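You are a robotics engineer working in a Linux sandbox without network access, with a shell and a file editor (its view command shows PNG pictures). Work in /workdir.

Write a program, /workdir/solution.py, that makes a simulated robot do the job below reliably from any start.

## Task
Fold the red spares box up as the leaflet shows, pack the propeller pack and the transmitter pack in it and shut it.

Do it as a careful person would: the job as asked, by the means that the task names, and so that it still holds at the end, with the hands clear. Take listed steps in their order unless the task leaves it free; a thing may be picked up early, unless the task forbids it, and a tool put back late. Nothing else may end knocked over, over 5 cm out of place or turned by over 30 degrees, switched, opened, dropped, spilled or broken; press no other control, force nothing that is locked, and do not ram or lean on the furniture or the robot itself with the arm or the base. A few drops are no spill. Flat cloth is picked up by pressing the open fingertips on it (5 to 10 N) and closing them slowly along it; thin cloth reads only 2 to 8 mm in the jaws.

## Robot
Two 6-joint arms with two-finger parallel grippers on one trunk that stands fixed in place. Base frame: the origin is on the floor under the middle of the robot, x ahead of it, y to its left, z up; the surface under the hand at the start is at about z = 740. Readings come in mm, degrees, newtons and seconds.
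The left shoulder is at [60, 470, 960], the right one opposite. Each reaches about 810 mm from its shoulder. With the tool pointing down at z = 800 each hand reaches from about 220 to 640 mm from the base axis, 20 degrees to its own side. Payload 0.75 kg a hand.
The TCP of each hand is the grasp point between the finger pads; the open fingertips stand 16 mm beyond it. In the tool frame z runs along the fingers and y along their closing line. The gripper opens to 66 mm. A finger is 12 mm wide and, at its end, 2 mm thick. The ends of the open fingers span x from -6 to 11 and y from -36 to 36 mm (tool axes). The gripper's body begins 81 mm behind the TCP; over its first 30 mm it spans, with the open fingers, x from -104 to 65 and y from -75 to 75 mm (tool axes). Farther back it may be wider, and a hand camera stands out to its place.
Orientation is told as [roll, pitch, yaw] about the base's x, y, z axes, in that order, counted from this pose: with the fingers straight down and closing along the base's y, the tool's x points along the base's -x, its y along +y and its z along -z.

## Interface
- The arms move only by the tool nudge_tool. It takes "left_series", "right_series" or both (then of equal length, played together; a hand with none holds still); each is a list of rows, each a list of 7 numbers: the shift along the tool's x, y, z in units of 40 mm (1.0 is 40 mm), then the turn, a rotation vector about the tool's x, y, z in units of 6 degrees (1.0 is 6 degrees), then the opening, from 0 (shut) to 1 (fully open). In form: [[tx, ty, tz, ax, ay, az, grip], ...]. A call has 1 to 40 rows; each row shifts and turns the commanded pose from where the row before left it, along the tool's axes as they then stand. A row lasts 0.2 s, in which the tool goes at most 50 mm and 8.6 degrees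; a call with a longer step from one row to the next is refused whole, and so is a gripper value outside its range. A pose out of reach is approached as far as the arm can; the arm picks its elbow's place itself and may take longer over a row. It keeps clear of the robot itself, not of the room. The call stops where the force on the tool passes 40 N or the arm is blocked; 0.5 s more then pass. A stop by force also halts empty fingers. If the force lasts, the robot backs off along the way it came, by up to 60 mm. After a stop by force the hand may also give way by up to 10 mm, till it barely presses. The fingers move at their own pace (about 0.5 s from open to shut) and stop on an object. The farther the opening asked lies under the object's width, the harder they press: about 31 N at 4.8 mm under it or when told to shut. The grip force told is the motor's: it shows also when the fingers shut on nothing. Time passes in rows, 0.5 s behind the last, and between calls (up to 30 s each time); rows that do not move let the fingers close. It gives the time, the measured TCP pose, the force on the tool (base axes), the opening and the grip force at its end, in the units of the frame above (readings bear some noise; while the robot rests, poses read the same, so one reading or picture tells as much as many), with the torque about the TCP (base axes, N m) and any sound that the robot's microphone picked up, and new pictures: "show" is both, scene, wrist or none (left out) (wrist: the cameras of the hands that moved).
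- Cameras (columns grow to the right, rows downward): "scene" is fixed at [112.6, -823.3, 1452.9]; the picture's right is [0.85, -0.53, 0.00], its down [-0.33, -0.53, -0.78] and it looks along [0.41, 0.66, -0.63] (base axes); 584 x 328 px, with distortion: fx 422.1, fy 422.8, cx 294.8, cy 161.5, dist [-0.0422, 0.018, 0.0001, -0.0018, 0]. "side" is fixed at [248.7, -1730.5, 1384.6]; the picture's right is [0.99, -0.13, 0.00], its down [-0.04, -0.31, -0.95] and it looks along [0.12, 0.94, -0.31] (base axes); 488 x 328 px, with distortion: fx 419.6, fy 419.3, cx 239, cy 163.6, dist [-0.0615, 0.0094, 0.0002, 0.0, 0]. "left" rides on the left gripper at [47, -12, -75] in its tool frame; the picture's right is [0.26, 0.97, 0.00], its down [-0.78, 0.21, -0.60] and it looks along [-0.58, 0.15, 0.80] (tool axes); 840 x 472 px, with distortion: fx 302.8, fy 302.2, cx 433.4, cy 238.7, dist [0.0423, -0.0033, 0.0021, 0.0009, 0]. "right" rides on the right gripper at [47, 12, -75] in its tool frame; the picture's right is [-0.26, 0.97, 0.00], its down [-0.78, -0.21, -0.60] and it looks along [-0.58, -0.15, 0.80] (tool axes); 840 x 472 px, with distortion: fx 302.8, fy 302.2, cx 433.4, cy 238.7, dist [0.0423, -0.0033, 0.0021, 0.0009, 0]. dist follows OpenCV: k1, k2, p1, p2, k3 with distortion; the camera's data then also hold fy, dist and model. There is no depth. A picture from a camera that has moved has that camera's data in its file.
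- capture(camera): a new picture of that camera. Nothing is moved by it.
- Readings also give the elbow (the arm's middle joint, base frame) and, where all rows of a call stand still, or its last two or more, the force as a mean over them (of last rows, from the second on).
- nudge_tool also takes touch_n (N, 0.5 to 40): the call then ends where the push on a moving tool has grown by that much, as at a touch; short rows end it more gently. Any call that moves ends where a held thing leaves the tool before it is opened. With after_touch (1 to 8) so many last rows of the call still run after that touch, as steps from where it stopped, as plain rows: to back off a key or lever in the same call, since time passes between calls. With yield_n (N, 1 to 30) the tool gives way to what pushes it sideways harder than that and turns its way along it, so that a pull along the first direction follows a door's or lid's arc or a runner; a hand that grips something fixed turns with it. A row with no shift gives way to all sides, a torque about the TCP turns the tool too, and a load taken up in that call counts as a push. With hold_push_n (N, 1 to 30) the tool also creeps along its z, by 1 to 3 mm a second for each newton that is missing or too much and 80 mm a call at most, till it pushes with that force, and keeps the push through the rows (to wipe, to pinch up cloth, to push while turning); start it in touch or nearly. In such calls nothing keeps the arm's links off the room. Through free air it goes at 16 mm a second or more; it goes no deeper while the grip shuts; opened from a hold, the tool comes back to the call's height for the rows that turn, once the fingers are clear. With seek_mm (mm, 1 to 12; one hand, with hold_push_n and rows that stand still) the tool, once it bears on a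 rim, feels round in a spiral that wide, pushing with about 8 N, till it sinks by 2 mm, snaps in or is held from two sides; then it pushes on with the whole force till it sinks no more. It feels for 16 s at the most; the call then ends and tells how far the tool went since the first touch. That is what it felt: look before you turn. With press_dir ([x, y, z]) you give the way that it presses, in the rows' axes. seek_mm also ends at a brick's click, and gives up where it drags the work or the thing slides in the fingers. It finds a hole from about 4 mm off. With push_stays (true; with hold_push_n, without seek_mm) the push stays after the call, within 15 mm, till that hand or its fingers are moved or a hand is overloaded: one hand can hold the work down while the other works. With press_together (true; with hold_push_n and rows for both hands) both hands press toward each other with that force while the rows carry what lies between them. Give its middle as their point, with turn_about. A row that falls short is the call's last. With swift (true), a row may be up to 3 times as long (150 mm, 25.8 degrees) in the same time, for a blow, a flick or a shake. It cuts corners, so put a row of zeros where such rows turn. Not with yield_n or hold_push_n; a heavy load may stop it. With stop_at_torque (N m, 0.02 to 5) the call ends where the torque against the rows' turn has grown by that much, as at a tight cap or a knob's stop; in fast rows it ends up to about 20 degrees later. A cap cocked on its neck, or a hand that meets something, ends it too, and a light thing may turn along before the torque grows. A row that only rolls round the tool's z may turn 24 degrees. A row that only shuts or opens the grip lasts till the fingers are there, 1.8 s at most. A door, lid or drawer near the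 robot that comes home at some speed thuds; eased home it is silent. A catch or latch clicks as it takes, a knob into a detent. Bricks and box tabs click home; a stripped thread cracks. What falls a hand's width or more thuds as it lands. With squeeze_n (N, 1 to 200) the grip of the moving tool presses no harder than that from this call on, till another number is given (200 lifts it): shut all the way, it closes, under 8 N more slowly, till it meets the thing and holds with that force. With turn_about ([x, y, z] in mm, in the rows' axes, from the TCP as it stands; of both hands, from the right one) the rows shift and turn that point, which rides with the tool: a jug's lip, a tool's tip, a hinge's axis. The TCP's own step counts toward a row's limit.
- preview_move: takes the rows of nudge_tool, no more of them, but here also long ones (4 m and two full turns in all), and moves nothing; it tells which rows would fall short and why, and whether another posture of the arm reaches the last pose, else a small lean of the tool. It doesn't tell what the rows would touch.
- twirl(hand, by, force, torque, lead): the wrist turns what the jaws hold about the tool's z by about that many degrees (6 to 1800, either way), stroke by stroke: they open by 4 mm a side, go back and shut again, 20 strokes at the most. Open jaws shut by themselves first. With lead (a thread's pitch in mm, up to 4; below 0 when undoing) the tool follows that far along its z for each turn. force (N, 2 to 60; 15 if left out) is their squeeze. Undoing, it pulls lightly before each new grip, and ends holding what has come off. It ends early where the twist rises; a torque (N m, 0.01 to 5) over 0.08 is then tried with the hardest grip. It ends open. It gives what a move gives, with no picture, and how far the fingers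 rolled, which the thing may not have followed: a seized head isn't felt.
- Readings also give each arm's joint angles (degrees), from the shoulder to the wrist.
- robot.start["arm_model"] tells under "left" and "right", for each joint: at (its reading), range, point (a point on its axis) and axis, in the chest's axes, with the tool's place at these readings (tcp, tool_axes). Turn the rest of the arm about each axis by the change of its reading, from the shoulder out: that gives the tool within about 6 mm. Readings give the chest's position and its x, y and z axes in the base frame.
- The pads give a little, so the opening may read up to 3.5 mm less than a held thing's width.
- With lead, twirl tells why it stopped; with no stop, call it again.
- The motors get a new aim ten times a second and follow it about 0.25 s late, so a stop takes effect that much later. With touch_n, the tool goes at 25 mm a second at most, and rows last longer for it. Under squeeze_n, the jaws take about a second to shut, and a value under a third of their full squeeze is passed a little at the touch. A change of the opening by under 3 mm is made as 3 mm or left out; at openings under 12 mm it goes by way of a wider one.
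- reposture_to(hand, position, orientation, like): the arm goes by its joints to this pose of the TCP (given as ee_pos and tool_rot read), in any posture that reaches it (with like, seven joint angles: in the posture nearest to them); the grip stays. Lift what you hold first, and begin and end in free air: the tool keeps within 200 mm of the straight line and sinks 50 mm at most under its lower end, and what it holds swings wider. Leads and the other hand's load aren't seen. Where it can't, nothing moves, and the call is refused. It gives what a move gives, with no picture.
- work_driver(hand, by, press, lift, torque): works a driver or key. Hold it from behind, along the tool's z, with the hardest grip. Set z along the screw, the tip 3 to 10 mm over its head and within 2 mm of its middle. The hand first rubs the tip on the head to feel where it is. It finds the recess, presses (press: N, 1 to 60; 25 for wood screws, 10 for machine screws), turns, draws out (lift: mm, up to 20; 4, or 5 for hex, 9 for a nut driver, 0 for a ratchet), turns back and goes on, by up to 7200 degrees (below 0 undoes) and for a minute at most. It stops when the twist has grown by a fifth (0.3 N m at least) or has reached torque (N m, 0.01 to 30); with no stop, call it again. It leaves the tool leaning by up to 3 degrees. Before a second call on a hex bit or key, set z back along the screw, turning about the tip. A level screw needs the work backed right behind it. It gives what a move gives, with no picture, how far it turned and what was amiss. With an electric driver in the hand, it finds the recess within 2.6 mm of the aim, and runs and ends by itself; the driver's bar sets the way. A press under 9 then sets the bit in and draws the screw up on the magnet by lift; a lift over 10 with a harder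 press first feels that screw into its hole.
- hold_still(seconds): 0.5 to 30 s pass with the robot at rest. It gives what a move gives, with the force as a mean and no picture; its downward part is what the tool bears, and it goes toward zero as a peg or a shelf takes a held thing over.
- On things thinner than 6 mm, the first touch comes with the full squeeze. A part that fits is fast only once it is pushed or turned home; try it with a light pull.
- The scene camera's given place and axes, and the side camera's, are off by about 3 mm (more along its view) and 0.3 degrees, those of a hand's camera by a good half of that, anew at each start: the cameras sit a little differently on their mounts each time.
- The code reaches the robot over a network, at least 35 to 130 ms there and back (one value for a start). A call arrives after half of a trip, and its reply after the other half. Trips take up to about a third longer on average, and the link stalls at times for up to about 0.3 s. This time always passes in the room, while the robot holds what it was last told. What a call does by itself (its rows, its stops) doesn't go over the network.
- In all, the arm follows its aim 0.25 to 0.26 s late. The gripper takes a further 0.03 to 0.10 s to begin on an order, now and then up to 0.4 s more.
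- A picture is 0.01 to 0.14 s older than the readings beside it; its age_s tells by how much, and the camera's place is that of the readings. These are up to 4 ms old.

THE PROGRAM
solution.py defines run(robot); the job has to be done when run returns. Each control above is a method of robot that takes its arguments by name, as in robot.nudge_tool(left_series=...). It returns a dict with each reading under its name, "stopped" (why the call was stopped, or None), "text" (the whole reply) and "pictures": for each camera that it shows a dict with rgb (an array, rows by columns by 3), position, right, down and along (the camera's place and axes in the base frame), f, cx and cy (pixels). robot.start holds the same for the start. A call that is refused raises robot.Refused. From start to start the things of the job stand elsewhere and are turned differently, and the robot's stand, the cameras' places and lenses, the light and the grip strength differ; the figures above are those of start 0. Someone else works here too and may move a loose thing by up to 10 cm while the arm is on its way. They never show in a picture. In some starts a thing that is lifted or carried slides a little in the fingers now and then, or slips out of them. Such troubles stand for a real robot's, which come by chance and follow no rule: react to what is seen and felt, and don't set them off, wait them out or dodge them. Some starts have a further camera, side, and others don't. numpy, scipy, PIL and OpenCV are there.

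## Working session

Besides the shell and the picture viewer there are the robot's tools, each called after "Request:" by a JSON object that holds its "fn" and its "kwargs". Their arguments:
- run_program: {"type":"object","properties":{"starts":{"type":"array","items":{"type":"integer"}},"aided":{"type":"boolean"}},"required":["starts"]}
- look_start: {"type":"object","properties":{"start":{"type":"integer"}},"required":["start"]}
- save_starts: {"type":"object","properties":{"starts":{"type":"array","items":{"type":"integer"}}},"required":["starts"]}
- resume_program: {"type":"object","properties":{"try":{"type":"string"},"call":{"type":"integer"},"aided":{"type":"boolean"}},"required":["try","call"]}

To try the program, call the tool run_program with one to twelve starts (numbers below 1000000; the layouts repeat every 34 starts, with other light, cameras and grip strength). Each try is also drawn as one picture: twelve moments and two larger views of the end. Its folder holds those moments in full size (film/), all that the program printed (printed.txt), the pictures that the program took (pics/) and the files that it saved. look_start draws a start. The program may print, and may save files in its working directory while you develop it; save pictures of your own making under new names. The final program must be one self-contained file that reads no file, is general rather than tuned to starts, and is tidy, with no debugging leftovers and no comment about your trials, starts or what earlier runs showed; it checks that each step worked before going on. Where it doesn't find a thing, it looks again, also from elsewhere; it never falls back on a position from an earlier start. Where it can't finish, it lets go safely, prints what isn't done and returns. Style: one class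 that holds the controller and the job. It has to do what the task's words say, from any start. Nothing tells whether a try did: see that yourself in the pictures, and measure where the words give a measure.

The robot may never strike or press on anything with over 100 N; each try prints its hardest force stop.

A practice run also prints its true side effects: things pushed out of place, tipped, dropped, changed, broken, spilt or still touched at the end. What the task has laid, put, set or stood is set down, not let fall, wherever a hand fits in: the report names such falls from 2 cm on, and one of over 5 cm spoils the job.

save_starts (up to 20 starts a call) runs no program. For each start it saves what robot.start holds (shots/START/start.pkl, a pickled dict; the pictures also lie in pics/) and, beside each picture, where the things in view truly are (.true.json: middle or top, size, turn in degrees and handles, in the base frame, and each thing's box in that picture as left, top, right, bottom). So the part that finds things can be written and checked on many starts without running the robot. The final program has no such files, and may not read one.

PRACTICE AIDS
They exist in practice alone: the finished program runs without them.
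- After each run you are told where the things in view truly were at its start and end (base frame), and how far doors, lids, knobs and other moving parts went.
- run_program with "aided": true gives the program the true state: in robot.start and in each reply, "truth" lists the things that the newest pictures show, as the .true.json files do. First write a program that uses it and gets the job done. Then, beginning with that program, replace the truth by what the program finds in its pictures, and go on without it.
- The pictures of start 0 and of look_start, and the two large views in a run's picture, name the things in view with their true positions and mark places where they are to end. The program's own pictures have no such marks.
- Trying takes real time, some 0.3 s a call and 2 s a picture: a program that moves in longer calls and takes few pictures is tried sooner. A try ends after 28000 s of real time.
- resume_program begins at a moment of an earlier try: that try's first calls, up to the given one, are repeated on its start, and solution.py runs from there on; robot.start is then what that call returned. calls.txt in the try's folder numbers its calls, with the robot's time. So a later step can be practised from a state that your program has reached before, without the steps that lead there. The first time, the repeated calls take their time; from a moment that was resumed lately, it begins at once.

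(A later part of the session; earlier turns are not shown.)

View /tmp/slip1035.png

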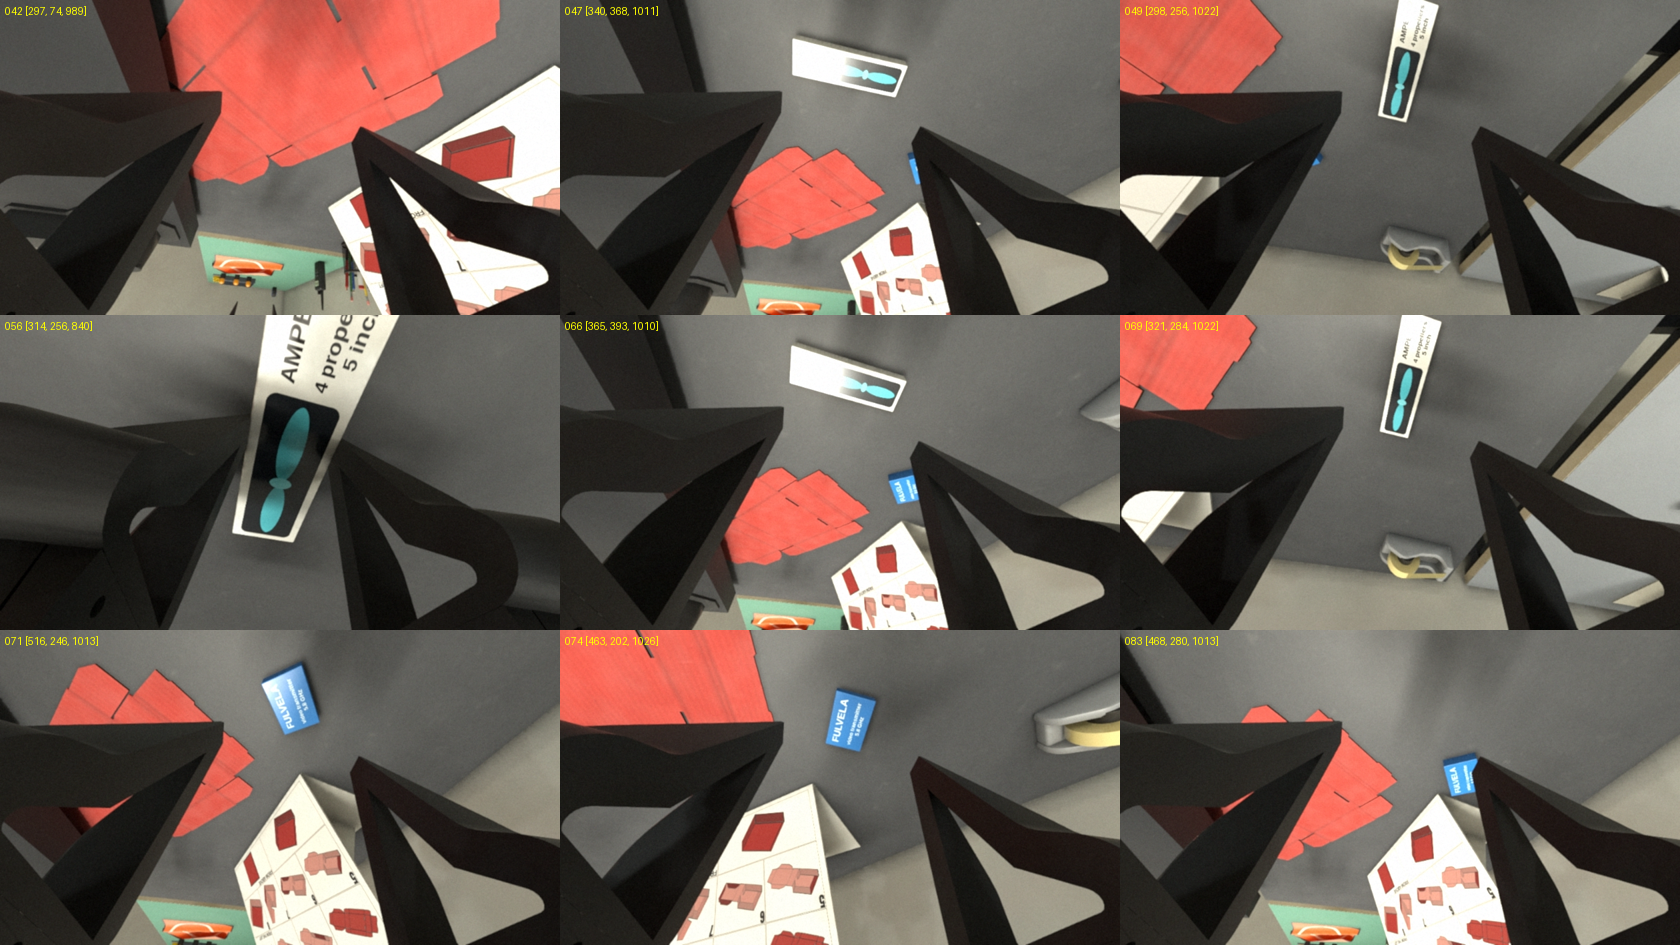

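Request:
{"fn": "run_program", "kwargs": {"starts": [1044,1045,1046,1047,1048,1049,1050,1051,1052,1053]}}

```text
start 1044: the program ran to its end; ended at 2105 s after 939 calls; force stops 0; side effects: none; picture: runs/082_start1044/film.png
truly, at the start (base frame, mm): red spares box middle [353.0, -25.0, 741.0], turned 165.0 degrees; propeller pack middle [331.0, 218.0, 749.0], turned 167.0 degrees; red spares box inside top [353.0, -27.0, 743.0], turned 165.0 degrees; transmitter pack middle [330.0, 345.0, 749.0], turned 40.0 degrees; red spares box right side middle [245.0, 3.0, 741.0], turned to 0.0 degrees (shut 90.0, open 0.0); red spares box right back ear middle [218.0, -100.0, 741.0], turned to 0.0 degrees (shut 90.0, open 0.0); red spares box right front ear middle [272.0, 107.0, 741.0], turned to -0.0 degrees (shut 90.0, open 0.0); red spares box back wall middle [326.0, -129.0, 741.0], turned to -0.0 degrees (shut 90.0, open 0.0); red spares box front wall middle [380.0, 78.0, 741.0], turned to -0.0 degrees (shut 90.0, open 0.0); red spares box wall top middle [388.0, 106.0, 741.0], turned to -0.0 degrees (shut 90.0, open 0.0); red spares box left side middle [462.0, -54.0, 741.0], turned to 0.0 degrees (shut 90.0, open 0.0); red spares box inner wall middle [395.0, 134.0, 741.0], turned to -0.0 degrees (shut 90.0, open 0.0); red spares box left back ear middle [434.0, -157.0, 741.0], turned to 0.0 degrees (shut 90.0, open 0.0); red spares box left front ear middle [489.0, 50.0, 741.0], turned to -0.0 degrees (shut 90.0, open 0.0); red spares box right lid wing middle [201.0, -205.0, 741.0], turned to 0.0 degrees (shut 90.0, open 0.0); red spares box lid middle [300.0, -228.0, 741.0], turned to 0.0 degrees (shut 90.0, open 0.0)
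truly, at the end (base frame, mm): red spares box middle [383.0, 88.0, 741.0], turned -179.0 degrees; propeller pack middle [384.0, 114.0, 752.0], turned -179.0 degrees; red spares box inside top [383.0, 86.0, 743.0], turned -179.0 degrees; transmitter pack middle [386.0, 50.0, 752.0], turned 0.0 degrees; red spares box wall top middle [382.0, 166.0, 793.0], turned to 90.1 degrees (shut 90.0, open 0.0); red spares box front wall middle [382.0, 170.0, 767.0], turned to 89.4 degrees (shut 90.0, open 0.0); red spares box right front ear middle [325.0, 165.0, 767.0], turned to 89.6 degrees (shut 90.0, open 0.0); red spares box inner wall middle [382.0, 163.0, 767.0], turned to 89.1 degrees (shut 90.0, open 0.0); red spares box lid flap middle [382.0, 158.0, 767.0], turned to 85.8 degrees (shut 90.0, open 0.0); red spares box left front ear middle [439.0, 167.0, 767.0], turned to 89.6 degrees (shut 90.0, open 0.0); red spares box lid middle [384.0, 81.0, 790.0], turned to 94.0 degrees (shut 90.0, open 0.0); red spares box right lid wing middle [302.0, 82.0, 771.0], turned to 90.3 degrees (shut 90.0, open 0.0); red spares box right side middle [297.0, 86.0, 767.0], turned to 89.8 degrees (shut 90.0, open 0.0); red spares box left lid wing middle [463.0, 85.0, 771.0], turned to 96.6 degrees (shut 90.0, open 0.0); red spares box left side middle [470.0, 90.0, 767.0], turned to 89.6 degrees (shut 90.0, open 0.0); red spares box right back ear middle [327.0, 8.0, 767.0], turned to 89.6 degrees (shut 90.0, open 0.0)
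truly, parts that move: red spares box right side turns from 90 (shut) to 0 (open) degrees: 0 at the start, -0.2 to 151.1 on the way, 89.8 at the end; red spares box right back ear turns from 90 (shut) to 0 (open) degrees: 0 at the start, -46.1 to 156 on the way, 89.6 at the end; red spares box right front ear turns from 90 (shut) to 0 (open) degrees: -0 at the start, -46.1 to 151.7 on the way, 89.6 at the end; red spares box back wall turns from 90 (shut) to 0 (open) degrees: -0 at the start, -1.4 to 90.5 on the way, 87.7 at the end; red spares box front wall turns from 90 (shut) to 0 (open) degrees: -0 at the start, -0.2 to 90.6 on the way, 89.4 at the end; red spares box wall top turns from 90 (shut) to 0 (open) degrees: -0 at the start, -0.2 to 97 on the way, 90.1 at the end; red spares box left side turns from 90 (shut) to 0 (open) degrees: 0 at the start, 0 to 149.2 on the way, 89.6 at the end; red spares box inner wall turns from 90 (shut) to 0 (open) degrees: -0 at the start, -0.1 to 109.1 on the way, 89.1 at the end
Done: find the blank.
Done: lay the packs aside.
Done: bring the blank within reach.
Done: fold the far side.
Done: fold the near side.
Done: fold the back ears.
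Done: fold the front ears.
Done: fold and lock the front wall.
Done: fold the far wing.
Done: fold the near wing.
Done: fold the flap.
Done: check the back ears.
Done: fold the back wall.
Done: pack the propeller pack.
Done: pack the transmitter pack.
Done: shut the lid.
The box is folded, packed and shut.

start 1045: the program ran to its end; ended at 2047 s after 940 calls; force stops 0; side effects: none; picture: runs/082_start1045/film.png
truly, at the start (base frame, mm): red spares box middle [434.0, -122.0, 741.0], turned 157.0 degrees; propeller pack middle [466.0, 185.0, 749.0], turned 133.0 degrees; red spares box inside top [434.0, -123.0, 743.0], turned 157.0 degrees; transmitter pack middle [644.0, 167.0, 749.0], turned -36.0 degrees; red spares box right side middle [331.0, -78.0, 741.0], turned to -0.0 degrees (shut 90.0, open 0.0); red spares box right back ear middle [290.0, -176.0, 741.0], turned to 0.0 degrees (shut 90.0, open 0.0); red spares box right front ear middle [373.0, 21.0, 741.0], turned to -0.0 degrees (shut 90.0, open 0.0); red spares box back wall middle [393.0, -220.0, 741.0], turned to -0.0 degrees (shut 90.0, open 0.0); thumb nut middle [538.0, 790.0, 751.0], turned 90.0 degrees; red spares box front wall middle [476.0, -23.0, 741.0], turned to -0.0 degrees (shut 90.0, open 0.0); red spares box right lid wing middle [258.0, -278.0, 741.0], turned to 0.0 degrees (shut 90.0, open 0.0); red spares box wall top middle [487.0, 4.0, 741.0], turned to -0.0 degrees (shut 90.0, open 0.0); red spares box inner wall middle [499.0, 30.0, 741.0], turned to -0.0 degrees (shut 90.0, open 0.0); red spares box lid middle [353.0, -314.0, 741.0], turned to -0.0 degrees (shut 90.0, open 0.0); thumb nut middle [598.0, 790.0, 751.0], turned 90.0 degrees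; red spares box left side middle [538.0, -165.0, 741.0], turned to -0.0 degrees (shut 90.0, open 0.0)
truly, at the end (base frame, mm): red spares box middle [378.0, 75.0, 741.0], turned -180.0 degrees; propeller pack middle [378.0, 99.0, 752.0], turned -180.0 degrees; red spares box inside top [378.0, 73.0, 743.0], turned -180.0 degrees; transmitter pack middle [379.0, 36.0, 752.0], turned 0.0 degrees; red spares box wall top middle [377.0, 153.0, 793.0], turned to 82.4 degrees (shut 90.0, open 0.0); red spares box right front ear middle [320.0, 153.0, 767.0], turned to 89.6 degrees (shut 90.0, open 0.0); red spares box front wall middle [377.0, 157.0, 767.0], turned to 89.5 degrees (shut 90.0, open 0.0); red spares box lid flap middle [377.0, 145.0, 770.0], turned to 86.9 degrees (shut 90.0, open 0.0); red spares box inner wall middle [377.0, 149.0, 768.0], turned to 96.7 degrees (shut 90.0, open 0.0); red spares box left front ear middle [435.0, 153.0, 767.0], turned to 89.6 degrees (shut 90.0, open 0.0); red spares box lid middle [378.0, 68.0, 792.0], turned to 92.8 degrees (shut 90.0, open 0.0); red spares box right lid wing middle [296.0, 70.0, 772.0], turned to 90.1 degrees (shut 90.0, open 0.0); red spares box right side middle [291.0, 74.0, 767.0], turned to 89.9 degrees (shut 90.0, open 0.0); red spares box left lid wing middle [457.0, 71.0, 772.0], turned to 97.6 degrees (shut 90.0, open 0.0); red spares box left side middle [464.0, 75.0, 767.0], turned to 90.1 degrees (shut 90.0, open 0.0); red spares box back wall middle [378.0, -8.0, 767.0], turned to 87.6 degrees (shut 90.0, open 0.0)
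truly, parts that move: red spares box right side turns from 90 (shut) to 0 (open) degrees: -0 at the start, -0 to 155.9 on the way, 89.9 at the end; red spares box right back ear turns from 90 (shut) to 0 (open) degrees: 0 at the start, -62.5 to 155.5 on the way, 89.5 at the end; red spares box right front ear turns from 90 (shut) to 0 (open) degrees: -0 at the start, -62.6 to 151.5 on the way, 89.6 at the end; red spares box back wall turns from 90 (shut) to 0 (open) degrees: -0 at the start, -0.8 to 90.5 on the way, 87.6 at the end; red spares box front wall turns from 90 (shut) to 0 (open) degrees: -0 at the start, -0.3 to 90.7 on the way, 89.5 at the end; red spares box right lid wing turns from 90 (shut) to 0 (open) degrees: 0 at the start, 0 to 167.2 on the way, 90.1 at the end; red spares box wall top turns from 90 (shut) to 0 (open) degrees: -0 at the start, -0.1 to 97.8 on the way, 82.4 at the end; red spares box inner wall turns from 90 (shut) to 0 (open) degrees: -0 at the start, -0.2 to 109.1 on the way, 96.7 at the end
Done: find the blank.
Done: lay the packs aside.
Done: bring the blank within reach.
Done: fold the far side.
Done: fold the near side.
Done: fold the back ears.
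Done: fold the front ears.
Done: fold and lock the front wall.
Done: fold the far wing.
Done: fold the near wing.
Done: fold the flap.
Done: check the back ears.
Done: fold the back wall.
Done: pack the propeller pack.
Done: pack the transmitter pack.
Done: shut the lid.
The box is folded, packed and shut.

start 1046: the program ran to its end; ended at 2054 s after 963 calls; force stops 0; side effects: none; picture: runs/082_start1046/film.png
truly, at the start (base frame, mm): red spares box middle [298.0, -176.0, 741.0], turned 171.0 degrees; propeller pack middle [403.0, 114.0, 749.0], turned 130.0 degrees; red spares box inside top [298.0, -177.0, 743.0], turned 171.0 degrees; transmitter pack middle [513.0, 54.0, 749.0], turned -105.0 degrees; red spares box left side middle [409.0, -194.0, 741.0], turned to 0.0 degrees (shut 90.0, open 0.0); red spares box left back ear middle [391.0, -299.0, 741.0], turned to 0.0 degrees (shut 90.0, open 0.0); red spares box back wall middle [281.0, -282.0, 741.0], turned to -0.0 degrees (shut 90.0, open 0.0); red spares box left front ear middle [426.0, -88.0, 741.0], turned to -0.0 degrees (shut 90.0, open 0.0); red spares box front wall middle [315.0, -70.0, 741.0], turned to -0.0 degrees (shut 90.0, open 0.0); red spares box wall top middle [320.0, -41.0, 741.0], turned to -0.0 degrees (shut 90.0, open 0.0); red spares box right side middle [187.0, -158.0, 741.0], turned to 0.0 degrees (shut 90.0, open 0.0); red spares box left lid wing middle [364.0, -402.0, 741.0], turned to 0.0 degrees (shut 90.0, open 0.0); red spares box lid middle [264.0, -382.0, 741.0], turned to 0.0 degrees (shut 90.0, open 0.0); red spares box right back ear middle [170.0, -263.0, 741.0], turned to 0.0 degrees (shut 90.0, open 0.0); red spares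 box inner wall middle [324.0, -13.0, 741.0], turned to -0.0 degrees (shut 90.0, open 0.0); red spares box right front ear middle [205.0, -52.0, 741.0], turned to -0.0 degrees (shut 90.0, open 0.0)
truly, at the end (base frame, mm): red spares box middle [382.0, 83.0, 741.0], turned -179.0 degrees; propeller pack middle [382.0, 108.0, 752.0], turned -180.0 degrees; red spares box inside top [382.0, 81.0, 743.0], turned -179.0 degrees; transmitter pack middle [382.0, 48.0, 752.0], turned 0.0 degrees; red spares box wall top middle [381.0, 161.0, 793.0], turned to 82.0 degrees (shut 90.0, open 0.0); red spares box front wall middle [381.0, 165.0, 767.0], turned to 89.5 degrees (shut 90.0, open 0.0); red spares box right front ear middle [324.0, 161.0, 767.0], turned to 89.6 degrees (shut 90.0, open 0.0); red spares box inner wall middle [381.0, 157.0, 768.0], turned to 97.2 degrees (shut 90.0, open 0.0); red spares box lid flap middle [381.0, 153.0, 768.0], turned to 86.3 degrees (shut 90.0, open 0.0); red spares box left front ear middle [438.0, 162.0, 767.0], turned to 89.6 degrees (shut 90.0, open 0.0); red spares box lid middle [382.0, 76.0, 791.0], turned to 93.5 degrees (shut 90.0, open 0.0); red spares box right lid wing middle [300.0, 78.0, 771.0], turned to 89.7 degrees (shut 90.0, open 0.0); red spares box right side middle [295.0, 82.0, 767.0], turned to 89.8 degrees (shut 90.0, open 0.0); red spares box left lid wing middle [462.0, 79.0, 771.0], turned to 94.8 degrees (shut 90.0, open 0.0); red spares box left side middle [469.0, 84.0, 767.0], turned to 89.9 degrees (shut 90.0, open 0.0); red spares box right back ear middle [325.0, 4.0, 767.0], turned to 89.5 degrees (shut 90.0, open 0.0)
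truly, parts that move: red spares box left side turns from 90 (shut) to 0 (open) degrees: 0 at the start, 0 to 151.6 on the way, 89.9 at the end; red spares box left back ear turns from 90 (shut) to 0 (open) degrees: 0 at the start, -47.6 to 157.2 on the way, 89.5 at the end; red spares box back wall turns from 90 (shut) to 0 (open) degrees: -0 at the start, -1.2 to 90.5 on the way, 87.6 at the end; red spares box left front ear turns from 90 (shut) to 0 (open) degrees: -0 at the start, -47.6 to 151.3 on the way, 89.6 at the end; red spares box front wall turns from 90 (shut) to 0 (open) degrees: -0 at the start, -0.2 to 90.5 on the way, 89.5 at the end; red spares box wall top turns from 90 (shut) to 0 (open) degrees: -0 at the start, -0.1 to 97.3 on the way, 82 at the end; red spares box right side turns from 90 (shut) to 0 (open) degrees: 0 at the start, 0 to 153 on the way, 89.8 at the end; red spares box left lid wing turns from 90 (shut) to 0 (open) degrees: 0 at the start, 0 to 162 on the way, 94.8 at the end
Done: find the blank.
Done: lay the packs aside.
Done: bring the blank within reach.
Done: fold the far side.
Done: fold the near side.
Done: fold the back ears.
Done: fold the front ears.
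Done: fold and lock the front wall.
Done: fold the far wing.
Done: fold the near wing.
Done: fold the flap.
Done: check the back ears.
Done: fold the back wall.
Done: pack the propeller pack.
Done: pack the transmitter pack.
Done: shut the lid.
The box is folded, packed and shut.

start 1047: the program ran to its end; ended at 2025 s after 926 calls; force stops 0; side effects: none; picture: runs/082_start1047/film.png
truly, at the start (base frame, mm): red spares box middle [341.0, -60.0, 741.0], turned -160.0 degrees; propeller pack middle [357.0, 230.0, 749.0], turned 12.0 degrees; red spares box inside top [342.0, -61.0, 743.0], turned -160.0 degrees; transmitter pack middle [587.0, 234.0, 749.0], turned 169.0 degrees; red spares box back wall middle [377.0, -161.0, 741.0], turned to -0.0 degrees (shut 90.0, open 0.0); red spares box right side middle [235.0, -97.0, 741.0], turned to 0.0 degrees (shut 90.0, open 0.0); red spares box right back ear middle [271.0, -198.0, 741.0], turned to 0.0 degrees (shut 90.0, open 0.0); red spares box left side middle [447.0, -22.0, 741.0], turned to 0.0 degrees (shut 90.0, open 0.0); red spares box left back ear middle [482.0, -123.0, 741.0], turned to 0.0 degrees (shut 90.0, open 0.0); red spares box front wall middle [305.0, 41.0, 741.0], turned to -0.0 degrees (shut 90.0, open 0.0); red spares box lid middle [411.0, -257.0, 741.0], turned to 0.0 degrees (shut 90.0, open 0.0); red spares box right front ear middle [200.0, 4.0, 741.0], turned to -0.0 degrees (shut 90.0, open 0.0); red spares box wall top middle [296.0, 69.0, 741.0], turned to -0.0 degrees (shut 90.0, open 0.0); red spares box right lid wing middle [316.0, -294.0, 741.0], turned to 0.0 degrees (shut 90.0, open 0.0); red spares box left front ear middle [411.0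, 79.0, 741.0], turned to -0.0 degrees (shut 90.0, open 0.0); red spares box left lid wing middle [508.0, -226.0, 741.0], turned to 0.0 degrees (shut 90.0, open 0.0)
truly, at the end (base frame, mm): red spares box middle [389.0, 70.0, 741.0], turned -179.0 degrees; propeller pack middle [391.0, 95.0, 752.0], turned 0.0 degrees; red spares box inside top [389.0, 68.0, 743.0], turned -179.0 degrees; red spares box wall top middle [388.0, 148.0, 793.0], turned to 82.1 degrees (shut 90.0, open 0.0); red spares box front wall middle [388.0, 152.0, 767.0], turned to 89.5 degrees (shut 90.0, open 0.0); red spares box inner wall middle [388.0, 145.0, 768.0], turned to 97.0 degrees (shut 90.0, open 0.0); red spares box lid flap middle [388.0, 140.0, 769.0], turned to 86.4 degrees (shut 90.0, open 0.0); red spares box left front ear middle [446.0, 149.0, 767.0], turned to 89.6 degrees (shut 90.0, open 0.0); red spares box lid middle [389.0, 63.0, 791.0], turned to 93.4 degrees (shut 90.0, open 0.0); red spares box right lid wing middle [307.0, 65.0, 771.0], turned to 90.1 degrees (shut 90.0, open 0.0); red spares box right side middle [302.0, 69.0, 767.0], turned to 89.9 degrees (shut 90.0, open 0.0); red spares box left lid wing middle [469.0, 67.0, 772.0], turned to 95.0 degrees (shut 90.0, open 0.0); red spares box left side middle [475.0, 71.0, 767.0], turned to 90.0 degrees (shut 90.0, open 0.0); red spares box back wall middle [390.0, -13.0, 767.0], turned to 87.6 degrees (shut 90.0, open 0.0); red spares box left back ear middle [448.0, -8.0, 767.0], turned to 89.5 degrees (shut 90.0, open 0.0); leaflet middle [675.0, -130.0, 873.0], turned -91.0 degrees
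truly, parts that move: red spares box back wall turns from 90 (shut) to 0 (open) degrees: -0 at the start, -1.3 to 90.5 on the way, 87.6 at the end; red spares box right side turns from 90 (shut) to 0 (open) degrees: 0 at the start, 0 to 152.9 on the way, 89.9 at the end; red spares box right back ear turns from 90 (shut) to 0 (open) degrees: 0 at the start, -52.5 to 155.5 on the way, 89.5 at the end; red spares box left side turns from 90 (shut) to 0 (open) degrees: 0 at the start, 0 to 152.3 on the way, 90 at the end; red spares box left back ear turns from 90 (shut) to 0 (open) degrees: 0 at the start, -50.2 to 157 on the way, 89.5 at the end; red spares box front wall turns from 90 (shut) to 0 (open) degrees: -0 at the start, -0.7 to 90.7 on the way, 89.5 at the end; red spares box lid turns from 90 (shut) to 0 (open) degrees: 0 at the start, -1.2 to 93.4 on the way, 93.4 at the end; red spares box right front ear turns from 90 (shut) to 0 (open) degrees: -0 at the start, -52.6 to 152.6 on the way, 89.6 at the end
Done: find the blank.
Done: lay the packs aside.
Done: bring the blank within reach.
Done: fold the far side.
Done: fold the near side.
Done: fold the back ears.
Done: fold the front ears.
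Done: fold and lock the front wall.
Done: fold the far wing.
Done: fold the near wing.
Done: fold the flap.
Done: check the back ears.
Done: fold the back wall.
Done: pack the propeller pack.
Done: pack the transmitter pack.
Done: shut the lid.
The box is folded, packed and shut.

start 1048: the program ran to its end; ended at 1936 s after 893 calls; force stops 0; side effects: none; picture: runs/082_start1048/film.png
truly, at the start (base frame, mm): red spares box middle [336.0, -156.0, 741.0], turned -168.0 degrees; propeller pack middle [290.0, 179.0, 749.0], turned 91.0 degrees; red spares box inside top [336.0, -158.0, 743.0], turned -168.0 degrees; transmitter pack middle [455.0, 88.0, 749.0], turned 44.0 degrees; red spares box front wall middle [314.0, -51.0, 741.0], turned to -0.0 degrees (shut 90.0, open 0.0); red spares box right side middle [226.0, -180.0, 741.0], turned to 0.0 degrees (shut 90.0, open 0.0); red spares box wall top middle [308.0, -23.0, 741.0], turned to -0.0 degrees (shut 90.0, open 0.0); red spares box left side middle [446.0, -133.0, 741.0], turned to 0.0 degrees (shut 90.0, open 0.0); red spares box back wall middle [358.0, -261.0, 741.0], turned to -0.0 degrees (shut 90.0, open 0.0); red spares box right front ear middle [204.0, -74.0, 741.0], turned to -0.0 degrees (shut 90.0, open 0.0); red spares box inner wall middle [302.0, 5.0, 741.0], turned to -0.0 degrees (shut 90.0, open 0.0); red spares box left front ear middle [423.0, -28.0, 741.0], turned to -0.0 degrees (shut 90.0, open 0.0); red spares box right back ear middle [249.0, -284.0, 741.0], turned to 0.0 degrees (shut 90.0, open 0.0); red spares box left back ear middle [468.0, -238.0, 741.0], turned to 0.0 degrees (shut 90.0, open 0.0); red spares box lid middle [379.0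, -361.0, 741.0], turned to 0.0 degrees (shut 90.0, open 0.0); red spares box right lid wing middle [281.0, -385.0, 741.0], turned to 0.0 degrees (shut 90.0, open 0.0)
truly, at the end (base frame, mm): red spares box middle [386.0, 83.0, 741.0], turned -179.0 degrees; propeller pack middle [387.0, 105.0, 752.0], turned -178.0 degrees; red spares box inside top [386.0, 81.0, 743.0], turned -179.0 degrees; transmitter pack middle [387.0, 44.0, 752.0], turned 1.0 degrees; red spares box wall top middle [384.0, 161.0, 792.0], turned to 94.8 degrees (shut 90.0, open 0.0); red spares box front wall middle [384.0, 165.0, 767.0], turned to 89.5 degrees (shut 90.0, open 0.0); red spares box inner wall middle [384.0, 157.0, 767.0], turned to 84.4 degrees (shut 90.0, open 0.0); red spares box lid flap middle [384.0, 153.0, 766.0], turned to 85.4 degrees (shut 90.0, open 0.0); red spares box left front ear middle [441.0, 162.0, 767.0], turned to 89.6 degrees (shut 90.0, open 0.0); red spares box lid middle [386.0, 76.0, 790.0], turned to 94.3 degrees (shut 90.0, open 0.0); red spares box right lid wing middle [304.0, 76.0, 770.0], turned to 90.6 degrees (shut 90.0, open 0.0); red spares box right side middle [300.0, 81.0, 767.0], turned to 90.2 degrees (shut 90.0, open 0.0); red spares box left lid wing middle [466.0, 80.0, 770.0], turned to 95.9 degrees (shut 90.0, open 0.0); red spares box left side middle [472.0, 85.0, 767.0], turned to 90.1 degrees (shut 90.0, open 0.0); red spares box back wall middle [388.0, 0.0, 767.0], turned to 87.7 degrees (shut 90.0, open 0.0); red spares box left back ear middle [446.0, 6.0, 767.0], turned to 89.5 degrees (shut 90.0, open 0.0)
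truly, parts that move: red spares box front wall turns from 90 (shut) to 0 (open) degrees: -0 at the start, -0.2 to 90.7 on the way, 89.5 at the end; red spares box right side turns from 90 (shut) to 0 (open) degrees: 0 at the start, -0.2 to 155.9 on the way, 90.2 at the end; red spares box wall top turns from 90 (shut) to 0 (open) degrees: -0 at the start, -0.6 to 98 on the way, 94.8 at the end; red spares box left side turns from 90 (shut) to 0 (open) degrees: 0 at the start, 0 to 153.3 on the way, 90.1 at the end; red spares box back wall turns from 90 (shut) to 0 (open) degrees: -0 at the start, -0.8 to 90.5 on the way, 87.7 at the end; red spares box right front ear turns from 90 (shut) to 0 (open) degrees: -0 at the start, -62.5 to 149.8 on the way, 89.6 at the end; red spares box inner wall turns from 90 (shut) to 0 (open) degrees: -0 at the start, -0.2 to 109.3 on the way, 84.4 at the end; red spares box left front ear turns from 90 (shut) to 0 (open) degrees: -0 at the start, -53.7 to 150.8 on the way, 89.6 at the end
Done: find the blank.
Done: lay the packs aside.
Done: bring the blank within reach.
Done: fold the far side.
Done: fold the near side.
Done: fold the back ears.
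Done: fold the front ears.
Done: fold and lock the front wall.
Done: fold the far wing.
Done: fold the near wing.
Done: fold the flap.
Done: check the back ears.
Done: fold the back wall.
Done: pack the propeller pack.
Done: pack the transmitter pack.
Done: shut the lid.
The box is folded, packed and shut.

start 1049: the program ran to its end; ended at 2001 s after 888 calls; force stops 0; side effects: none; picture: runs/082_start1049/film.png
truly, at the start (base frame, mm): red spares box middle [332.0, -168.0, 741.0], turned 166.0 degrees; propeller pack middle [534.0, 200.0, 749.0], turned 149.0 degrees; red spares box inside top [331.0, -170.0, 743.0], turned 166.0 degrees; transmitter pack middle [401.0, 138.0, 749.0], turned -176.0 degrees; red spares box front wall middle [358.0, -64.0, 741.0], turned to -0.0 degrees (shut 90.0, open 0.0); red spares box wall top middle [365.0, -36.0, 741.0], turned to -0.0 degrees (shut 90.0, open 0.0); red spares box right side middle [223.0, -141.0, 741.0], turned to 0.0 degrees (shut 90.0, open 0.0); red spares box right front ear middle [249.0, -37.0, 741.0], turned to -0.0 degrees (shut 90.0, open 0.0); red spares box left side middle [440.0, -196.0, 741.0], turned to 0.0 degrees (shut 90.0, open 0.0); red spares box inner wall middle [371.0, -9.0, 741.0], turned to -0.0 degrees (shut 90.0, open 0.0); red spares box back wall middle [306.0, -272.0, 741.0], turned to -0.0 degrees (shut 90.0, open 0.0); red spares box left front ear middle [466.0, -91.0, 741.0], turned to -0.0 degrees (shut 90.0, open 0.0); red spares box right back ear middle [197.0, -245.0, 741.0], turned to 0.0 degrees (shut 90.0, open 0.0); red spares box left back ear middle [414.0, -299.0, 741.0], turned to 0.0 degrees (shut 90.0, open 0.0);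 red spares box lid middle [281.0, -371.0, 741.0], turned to 0.0 degrees (shut 90.0, open 0.0); red spares box right lid wing middle [181.0, -350.0, 741.0], turned to 0.0 degrees (shut 90.0, open 0.0)
truly, at the end (base frame, mm): red spares box middle [387.0, 77.0, 741.0], turned -180.0 degrees; propeller pack middle [387.0, 104.0, 752.0], turned -179.0 degrees; red spares box inside top [387.0, 75.0, 743.0], turned -180.0 degrees; transmitter pack middle [388.0, 40.0, 752.0], turned -180.0 degrees; red spares box wall top middle [387.0, 155.0, 793.0], turned to 81.2 degrees (shut 90.0, open 0.0); red spares box right front ear middle [329.0, 155.0, 767.0], turned to 89.6 degrees (shut 90.0, open 0.0); red spares box front wall middle [387.0, 158.0, 767.0], turned to 89.5 degrees (shut 90.0, open 0.0); red spares box inner wall middle [387.0, 151.0, 768.0], turned to 97.9 degrees (shut 90.0, open 0.0); red spares box lid flap middle [387.0, 147.0, 768.0], turned to 86.1 degrees (shut 90.0, open 0.0); red spares box left front ear middle [444.0, 155.0, 767.0], turned to 89.6 degrees (shut 90.0, open 0.0); red spares box lid middle [387.0, 70.0, 791.0], turned to 93.7 degrees (shut 90.0, open 0.0); red spares box right lid wing middle [305.0, 72.0, 771.0], turned to 90.1 degrees (shut 90.0, open 0.0); red spares box right side middle [300.0, 76.0, 767.0], turned to 89.7 degrees (shut 90.0, open 0.0); red spares box left lid wing middle [467.0, 73.0, 771.0], turned to 95.9 degrees (shut 90.0, open 0.0); red spares box left side middle [474.0, 77.0, 767.0], turned to 89.9 degrees (shut 90.0, open 0.0); red spares box back wall middle [388.0, -6.0, 767.0], turned to 87.6 degrees (shut 90.0, open 0.0)
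truly, parts that move: red spares box front wall turns from 90 (shut) to 0 (open) degrees: -0 at the start, -0.8 to 90.6 on the way, 89.5 at the end; red spares box wall top turns from 90 (shut) to 0 (open) degrees: -0 at the start, -0.1 to 97.2 on the way, 81.2 at the end; red spares box right side turns from 90 (shut) to 0 (open) degrees: 0 at the start, 0 to 149.8 on the way, 89.7 at the end; red spares box right front ear turns from 90 (shut) to 0 (open) degrees: -0 at the start, -41.1 to 152.1 on the way, 89.6 at the end; red spares box left side turns from 90 (shut) to 0 (open) degrees: 0 at the start, 0 to 151.7 on the way, 89.9 at the end; red spares box inner wall turns from 90 (shut) to 0 (open) degrees: -0 at the start, -0.1 to 109.4 on the way, 97.9 at the end; red spares box back wall turns from 90 (shut) to 0 (open) degrees: -0 at the start, -0.9 to 90.5 on the way, 87.6 at the end; red spares box left front ear turns from 90 (shut) to 0 (open) degrees: -0 at the start, -47.9 to 151.3 on the way, 89.6 at the end
Done: find the blank.
Done: lay the packs aside.
Done: bring the blank within reach.
Done: fold the far side.
Done: fold the near side.
Done: fold the back ears.
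Done: fold the front ears.
Done: fold and lock the front wall.
Done: fold the far wing.
Done: fold the near wing.
Done: fold the flap.
Done: check the back ears.
Done: fold the back wall.
Done: pack the propeller pack.
Done: pack the transmitter pack.
Done: shut the lid.
The box is folded, packed and shut.

start 1050: the program ran to its end; ended at 2085 s after 932 calls; force stops 0; side effects: none; picture: runs/082_start1050/film.png
truly, at the start (base frame, mm): red spares box middle [379.0, -126.0, 741.0], turned -170.0 degrees; propeller pack middle [584.0, 45.0, 749.0], turned -56.0 degrees; red spares box inside top [379.0, -128.0, 743.0], turned -170.0 degrees; transmitter pack middle [455.0, 199.0, 749.0], turned -81.0 degrees; red spares box back wall middle [398.0, -232.0, 741.0], turned to -0.0 degrees (shut 90.0, open 0.0); red spares box inner wall middle [350.0, 36.0, 741.0], turned to -0.0 degrees (shut 90.0, open 0.0); red spares box lid middle [416.0, -332.0, 741.0], turned to 0.0 degrees (shut 90.0, open 0.0); red spares box left back ear middle [508.0, -211.0, 741.0], turned to 0.0 degrees (shut 90.0, open 0.0); red spares box left lid wing middle [516.0, -317.0, 741.0], turned to 0.0 degrees (shut 90.0, open 0.0); red spares box wall top middle [355.0, 8.0, 741.0], turned to -0.0 degrees (shut 90.0, open 0.0); red spares box right lid wing middle [316.0, -353.0, 741.0], turned to 0.0 degrees (shut 90.0, open 0.0); red spares box right back ear middle [287.0, -251.0, 741.0], turned to 0.0 degrees (shut 90.0, open 0.0); red spares box left front ear middle [470.0, -1.0, 741.0], turned to -0.0 degrees (shut 90.0, open 0.0); red spares box front wall middle [360.0, -21.0, 741.0], turned to -0.0 degrees (shut 90.0, open 0.0); red spares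 box lid flap middle [433.0, -428.0, 741.0], turned to 0.0 degrees (shut 90.0, open 0.0); red spares box left side middle [489.0, -106.0, 741.0], turned to 0.0 degrees (shut 90.0, open 0.0)
truly, at the end (base frame, mm): red spares box middle [384.0, 88.0, 741.0], turned -178.0 degrees; propeller pack middle [383.0, 113.0, 752.0], turned 1.0 degrees; red spares box inside top [384.0, 86.0, 743.0], turned -178.0 degrees; transmitter pack middle [386.0, 50.0, 752.0], turned 1.0 degrees; red spares box wall top middle [381.0, 166.0, 793.0], turned to 89.5 degrees (shut 90.0, open 0.0); red spares box right front ear middle [324.0, 165.0, 767.0], turned to 89.6 degrees (shut 90.0, open 0.0); red spares box front wall middle [381.0, 170.0, 767.0], turned to 89.4 degrees (shut 90.0, open 0.0); red spares box inner wall middle [382.0, 162.0, 767.0], turned to 89.7 degrees (shut 90.0, open 0.0); red spares box lid flap middle [382.0, 158.0, 769.0], turned to 86.3 degrees (shut 90.0, open 0.0); red spares box left front ear middle [439.0, 168.0, 767.0], turned to 89.6 degrees (shut 90.0, open 0.0); red spares box lid middle [384.0, 81.0, 791.0], turned to 93.4 degrees (shut 90.0, open 0.0); red spares box right lid wing middle [302.0, 81.0, 771.0], turned to 90.3 degrees (shut 90.0, open 0.0); red spares box right side middle [297.0, 85.0, 767.0], turned to 89.9 degrees (shut 90.0, open 0.0); red spares box left lid wing middle [463.0, 86.0, 772.0], turned to 99.0 degrees (shut 90.0, open 0.0); red spares box left side middle [470.0, 90.0, 767.0], turned to 89.5 degrees (shut 90.0, open 0.0); red spares box right back ear middle [328.0, 8.0, 767.0], turned to 89.7 degrees (shut 90.0, open 0.0)
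truly, parts that move: red spares box back wall turns from 90 (shut) to 0 (open) degrees: -0 at the start, -1.6 to 90.5 on the way, 87.6 at the end; red spares box inner wall turns from 90 (shut) to 0 (open) degrees: -0 at the start, -0.2 to 108.5 on the way, 89.7 at the end; red spares box lid turns from 90 (shut) to 0 (open) degrees: 0 at the start, -1.1 to 93.4 on the way, 93.4 at the end; red spares box left back ear turns from 90 (shut) to 0 (open) degrees: 0 at the start, -37.7 to 158.3 on the way, 89.4 at the end; red spares box left lid wing turns from 90 (shut) to 0 (open) degrees: 0 at the start, 0 to 168.3 on the way, 99 at the end; red spares box wall top turns from 90 (shut) to 0 (open) degrees: -0 at the start, -0.1 to 97.1 on the way, 89.5 at the end; red spares box right lid wing turns from 90 (shut) to 0 (open) degrees: 0 at the start, 0 to 165.3 on the way, 90.3 at the end; red spares box right back ear turns from 90 (shut) to 0 (open) degrees: 0 at the start, -55 to 155.5 on the way, 89.7 at the end
Done: find the blank.
Done: lay the packs aside.
Done: bring the blank within reach.
Done: fold the far side.
Done: fold the near side.
Done: fold the back ears.
Done: fold the front ears.
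Done: fold and lock the front wall.
Done: fold the far wing.
Done: fold the near wing.
Done: fold the flap.
Done: check the back ears.
Done: fold the back wall.
Done: pack the propeller pack.
Done: pack the transmitter pack.
Done: shut the lid.
The box is folded, packed and shut.

start 1051: the program ran to its end; ended at 2093 s after 932 calls; force stops 0; side effects: none; picture: runs/082_start1051/film.png
truly, at the start (base frame, mm): red spares box middle [445.0, -293.0, 741.0], turned 15.0 degrees; propeller pack middle [379.0, 124.0, 749.0], turned 32.0 degrees; red spares box inside top [445.0, -292.0, 743.0], turned 15.0 degrees; transmitter pack middle [559.0, 94.0, 749.0], turned 149.0 degrees; red spares box lid flap middle [363.0, 2.0, 741.0], turned to 0.0 degrees (shut 90.0, open 0.0); red spares box lid middle [389.0, -92.0, 741.0], turned to 0.0 degrees (shut 90.0, open 0.0); red spares box right lid wing middle [486.0, -61.0, 741.0], turned to 0.0 degrees (shut 90.0, open 0.0); red spares box left lid wing middle [290.0, -116.0, 741.0], turned to 0.0 degrees (shut 90.0, open 0.0); red spares box left side middle [337.0, -323.0, 741.0], turned to 0.0 degrees (shut 90.0, open 0.0); red spares box left back ear middle [309.0, -220.0, 741.0], turned to 0.0 degrees (shut 90.0, open 0.0); red spares box back wall middle [417.0, -190.0, 741.0], turned to -0.0 degrees (shut 90.0, open 0.0); red spares box left front ear middle [366.0, -427.0, 741.0], turned to -0.0 degrees (shut 90.0, open 0.0); red spares box front wall middle [474.0, -397.0, 741.0], turned to -0.0 degrees (shut 90.0, open 0.0); red spares box wall top middle [481.0, -425.0, 741.0], turned to -0.0 degrees (shut 90.0, open 0.0); red spares box right side middle [553.0, -263.0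, 741.0], turned to 0.0 degrees (shut 90.0, open 0.0); red spares box inner wall middle [489.0, -452.0, 741.0], turned to -0.0 degrees (shut 90.0, open 0.0)
truly, at the end (base frame, mm): red spares box middle [386.0, 82.0, 741.0], turned -180.0 degrees; propeller pack middle [385.0, 109.0, 752.0], turned 0.0 degrees; red spares box inside top [386.0, 80.0, 743.0], turned -180.0 degrees; transmitter pack middle [387.0, 46.0, 752.0], turned 180.0 degrees; red spares box wall top middle [386.0, 161.0, 793.0], turned to 82.0 degrees (shut 90.0, open 0.0); red spares box right front ear middle [328.0, 160.0, 767.0], turned to 89.6 degrees (shut 90.0, open 0.0); red spares box front wall middle [386.0, 164.0, 767.0], turned to 89.5 degrees (shut 90.0, open 0.0); red spares box inner wall middle [386.0, 157.0, 768.0], turned to 97.1 degrees (shut 90.0, open 0.0); red spares box lid flap middle [386.0, 152.0, 769.0], turned to 86.6 degrees (shut 90.0, open 0.0); red spares box left front ear middle [443.0, 161.0, 767.0], turned to 89.6 degrees (shut 90.0, open 0.0); red spares box lid middle [386.0, 75.0, 791.0], turned to 93.2 degrees (shut 90.0, open 0.0); red spares box right lid wing middle [304.0, 77.0, 772.0], turned to 90.4 degrees (shut 90.0, open 0.0); red spares box right side middle [300.0, 81.0, 767.0], turned to 89.7 degrees (shut 90.0, open 0.0); red spares box left lid wing middle [466.0, 79.0, 772.0], turned to 96.5 degrees (shut 90.0, open 0.0); red spares box left side middle [473.0, 83.0, 767.0], turned to 89.8 degrees (shut 90.0, open 0.0); red spares box right back ear middle [329.0, 3.0, 767.0], turned to 89.5 degrees (shut 90.0, open 0.0)
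truly, parts that move: red spares box lid flap turns from 90 (shut) to 0 (open) degrees: 0 at the start, 0 to 108 on the way, 86.6 at the end; red spares box lid turns from 90 (shut) to 0 (open) degrees: 0 at the start, -1.4 to 93.2 on the way, 93.2 at the end; red spares box right lid wing turns from 90 (shut) to 0 (open) degrees: 0 at the start, -0.2 to 162.6 on the way, 90.4 at the end; red spares box left lid wing turns from 90 (shut) to 0 (open) degrees: 0 at the start, 0 to 164.6 on the way, 96.5 at the end; red spares box left side turns from 90 (shut) to 0 (open) degrees: 0 at the start, -0.1 to 152.5 on the way, 89.8 at the end; red spares box left back ear turns from 90 (shut) to 0 (open) degrees: 0 at the start, -50.8 to 156.7 on the way, 89.5 at the end; red spares box back wall turns from 90 (shut) to 0 (open) degrees: -0 at the start, -1.2 to 90.5 on the way, 87.6 at the end; red spares box left front ear turns from 90 (shut) to 0 (open) degrees: -0 at the start, -50.9 to 152.2 on the way, 89.6 at the end
Done: find the blank.
Done: lay the packs aside.
Setback in "bring the blank within reach": left hand out of reach, approached as far as the arm can: row 12 (row 12: joint 2 at its end (1 is at the shoulder); short by 7.0 mm and 0.0 degrees)
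Done: bring the blank within reach.
Done: fold the far side.
Done: fold the near side.
Done: fold the back ears.
Done: fold the front ears.
Done: fold and lock the front wall.
Done: fold the far wing.
Done: fold the near wing.
Done: fold the flap.
Done: check the back ears.
Done: fold the back wall.
Done: pack the propeller pack.
Done: pack the transmitter pack.
Done: shut the lid.
The box is folded, packed and shut.

start 1052: the program ran to its end; ended at 2038 s after 858 calls; force stops 0; side effects: none; picture: runs/082_start1052/film.png
truly, at the start (base frame, mm): red spares box middle [275.0, -46.0, 741.0], turned 164.0 degrees; propeller pack middle [552.0, 103.0, 749.0], turned 130.0 degrees; red spares box inside top [274.0, -47.0, 743.0], turned 164.0 degrees; transmitter pack middle [372.0, 228.0, 749.0], turned -44.0 degrees; red spares box left side middle [382.0, -77.0, 741.0], turned to -0.0 degrees (shut 90.0, open 0.0); red spares box left back ear middle [352.0, -180.0, 741.0], turned to 0.0 degrees (shut 90.0, open 0.0); red spares box left front ear middle [413.0, 26.0, 741.0], turned to -0.0 degrees (shut 90.0, open 0.0); red spares box front wall middle [305.0, 57.0, 741.0], turned to -0.0 degrees (shut 90.0, open 0.0); red spares box back wall middle [245.0, -149.0, 741.0], turned to -0.0 degrees (shut 90.0, open 0.0); red spares box wall top middle [313.0, 85.0, 741.0], turned to -0.0 degrees (shut 90.0, open 0.0); red spares box inner wall middle [321.0, 112.0, 741.0], turned to -0.0 degrees (shut 90.0, open 0.0); red spares box right side middle [167.0, -14.0, 741.0], turned to -0.0 degrees (shut 90.0, open 0.0); red spares box left lid wing middle [313.0, -278.0, 741.0], turned to 0.0 degrees (shut 90.0, open 0.0);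 red spares box right back ear middle [137.0, -117.0, 741.0], turned to 0.0 degrees (shut 90.0, open 0.0); red spares box right front ear middle [198.0, 89.0, 741.0], turned to -0.0 degrees (shut 90.0, open 0.0); red spares box lid middle [216.0, -247.0, 741.0], turned to -0.0 degrees (shut 90.0, open 0.0)
truly, at the end (base frame, mm): red spares box middle [382.0, 92.0, 741.0], turned -179.0 degrees; propeller pack middle [380.0, 117.0, 752.0], turned -180.0 degrees; red spares box inside top [382.0, 90.0, 743.0], turned -179.0 degrees; transmitter pack middle [384.0, 54.0, 752.0], turned 0.0 degrees; red spares box wall top middle [381.0, 170.0, 793.0], turned to 88.2 degrees (shut 90.0, open 0.0); red spares box right front ear middle [324.0, 169.0, 767.0], turned to 89.6 degrees (shut 90.0, open 0.0); red spares box front wall middle [381.0, 173.0, 767.0], turned to 89.4 degrees (shut 90.0, open 0.0); red spares box inner wall middle [381.0, 166.0, 768.0], turned to 91.0 degrees (shut 90.0, open 0.0); red spares box lid flap middle [381.0, 162.0, 768.0], turned to 86.2 degrees (shut 90.0, open 0.0); red spares box left front ear middle [438.0, 171.0, 767.0], turned to 89.6 degrees (shut 90.0, open 0.0); red spares box lid middle [382.0, 85.0, 791.0], turned to 93.5 degrees (shut 90.0, open 0.0); red spares box right lid wing middle [300.0, 86.0, 771.0], turned to 89.9 degrees (shut 90.0, open 0.0); red spares box right side middle [295.0, 91.0, 767.0], turned to 89.8 degrees (shut 90.0, open 0.0); red spares box left lid wing middle [462.0, 88.0, 771.0], turned to 96.1 degrees (shut 90.0, open 0.0); red spares box left side middle [469.0, 93.0, 767.0], turned to 89.8 degrees (shut 90.0, open 0.0); leaflet middle [660.0, -274.0, 873.0], turned -101.0 degrees
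truly, parts that move: red spares box left side turns from 90 (shut) to 0 (open) degrees: -0 at the start, -0 to 150.8 on the way, 89.8 at the end; red spares box left back ear turns from 90 (shut) to 0 (open) degrees: 0 at the start, -44.5 to 157.1 on the way, 89.5 at the end; red spares box left front ear turns from 90 (shut) to 0 (open) degrees: -0 at the start, -44.5 to 151.4 on the way, 89.6 at the end; red spares box front wall turns from 90 (shut) to 0 (open) degrees: -0 at the start, -0.7 to 90.6 on the way, 89.4 at the end; red spares box back wall turns from 90 (shut) to 0 (open) degrees: -0 at the start, -1.1 to 90.5 on the way, 87.6 at the end; red spares box wall top turns from 90 (shut) to 0 (open) degrees: -0 at the start, -0.1 to 97.3 on the way, 88.2 at the end; red spares box inner wall turns from 90 (shut) to 0 (open) degrees: -0 at the start, -0.2 to 108.5 on the way, 91 at the end; red spares box right side turns from 90 (shut) to 0 (open) degrees: -0 at the start, -0 to 151.6 on the way, 89.8 at the end
Done: find the blank.
Done: lay the packs aside.
Done: bring the blank within reach.
Done: fold the far side.
Done: fold the near side.
Done: fold the back ears.
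Done: fold the front ears.
Done: fold and lock the front wall.
Done: fold the far wing.
Done: fold the near wing.
Done: fold the flap.
Done: check the back ears.
Done: fold the back wall.
Done: pack the propeller pack.
Done: pack the transmitter pack.
Done: shut the lid.
The box is folded, packed and shut.

start 1053: the program ran to its end; ended at 2013 s after 928 calls; force stops 0; side effects: none; picture: runs/082_start1053/film.png
truly, at the start (base frame, mm): red spares box middle [395.0, -134.0, 741.0], turned 170.0 degrees; propeller pack middle [442.0, 208.0, 749.0], turned -157.0 degrees; red spares box inside top [395.0, -135.0, 743.0], turned 170.0 degrees; transmitter pack middle [436.0, 107.0, 749.0], turned 167.0 degrees; red spares box right side middle [285.0, -114.0, 741.0], turned to 0.0 degrees (shut 90.0, open 0.0); red spares box right front ear middle [304.0, -8.0, 741.0], turned to -0.0 degrees (shut 90.0, open 0.0); red spares box right back ear middle [266.0, -219.0, 741.0], turned to 0.0 degrees (shut 90.0, open 0.0); red spares box front wall middle [414.0, -28.0, 741.0], turned to -0.0 degrees (shut 90.0, open 0.0); red spares box back wall middle [376.0, -239.0, 741.0], turned to -0.0 degrees (shut 90.0, open 0.0); red spares box wall top middle [419.0, 0.0, 741.0], turned to -0.0 degrees (shut 90.0, open 0.0); red spares box inner wall middle [424.0, 28.0, 741.0], turned to -0.0 degrees (shut 90.0, open 0.0); red spares box right lid wing middle [257.0, -325.0, 741.0], turned to 0.0 degrees (shut 90.0, open 0.0); red spares box left side middle [505.0, -154.0, 741.0], turned to 0.0 degrees (shut 90.0, open 0.0); red spares box lid middle [358.0, -339.0, 741.0], turned to 0.0 degrees (shut 90.0, open 0.0); red spares box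 left front ear middle [524.0, -48.0, 741.0], turned to -0.0 degrees (shut 90.0, open 0.0); red spares box left back ear middle [486.0, -259.0, 741.0], turned to 0.0 degrees (shut 90.0, open 0.0)
truly, at the end (base frame, mm): red spares box middle [388.0, 84.0, 741.0], turned -179.0 degrees; propeller pack middle [388.0, 109.0, 752.0], turned -179.0 degrees; red spares box inside top [388.0, 82.0, 743.0], turned -179.0 degrees; transmitter pack middle [387.0, 46.0, 752.0], turned -179.0 degrees; red spares box wall top middle [386.0, 163.0, 793.0], turned to 82.5 degrees (shut 90.0, open 0.0); red spares box right front ear middle [329.0, 161.0, 767.0], turned to 89.6 degrees (shut 90.0, open 0.0); red spares box front wall middle [386.0, 166.0, 767.0], turned to 89.5 degrees (shut 90.0, open 0.0); red spares box inner wall middle [386.0, 159.0, 768.0], turned to 96.7 degrees (shut 90.0, open 0.0); red spares box lid flap middle [386.0, 154.0, 768.0], turned to 86.1 degrees (shut 90.0, open 0.0); red spares box left front ear middle [443.0, 164.0, 766.0], turned to 89.6 degrees (shut 90.0, open 0.0); red spares box lid middle [388.0, 77.0, 791.0], turned to 93.7 degrees (shut 90.0, open 0.0); red spares box right lid wing middle [306.0, 78.0, 771.0], turned to 89.7 degrees (shut 90.0, open 0.0); red spares box right side middle [301.0, 82.0, 767.0], turned to 89.7 degrees (shut 90.0, open 0.0); red spares box left lid wing middle [468.0, 82.0, 771.0], turned to 96.2 degrees (shut 90.0, open 0.0); red spares box left side middle [474.0, 86.0, 767.0], turned to 91.2 degrees (shut 90.0, open 0.0); red spares box right back ear middle [331.0, 5.0, 767.0], turned to 89.5 degrees (shut 90.0, open 0.0)
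truly, parts that move: red spares box right side turns from 90 (shut) to 0 (open) degrees: 0 at the start, 0 to 153 on the way, 89.7 at the end; red spares box right front ear turns from 90 (shut) to 0 (open) degrees: -0 at the start, -52.8 to 152.3 on the way, 89.6 at the end; red spares box right back ear turns from 90 (shut) to 0 (open) degrees: 0 at the start, -52.8 to 155.9 on the way, 89.5 at the end; red spares box front wall turns from 90 (shut) to 0 (open) degrees: -0 at the start, -0.3 to 90.7 on the way, 89.5 at the end; red spares box back wall turns from 90 (shut) to 0 (open) degrees: -0 at the start, -1.2 to 90.5 on the way, 87.6 at the end; red spares box wall top turns from 90 (shut) to 0 (open) degrees: -0 at the start, -0.1 to 98.1 on the way, 82.5 at the end; red spares box inner wall turns from 90 (shut) to 0 (open) degrees: -0 at the start, -0.1 to 109.2 on the way, 96.7 at the end; red spares box right lid wing turns from 90 (shut) to 0 (open) degrees: 0 at the start, 0 to 165.7 on the way, 89.7 at the end
Done: find the blank.
Done: lay the packs aside.
Done: bring the blank within reach.
Done: fold the far side.
Done: fold the near side.
Done: fold the back ears.
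Done: fold the front ears.
Done: fold and lock the front wall.
Done: fold the far wing.
Done: fold the near wing.
Done: fold the flap.
Done: check the back ears.
Done: fold the back wall.
Done: pack the propeller pack.
Done: pack the transmitter pack.
Done: shut the lid.
The box is folded, packed and shut.
```

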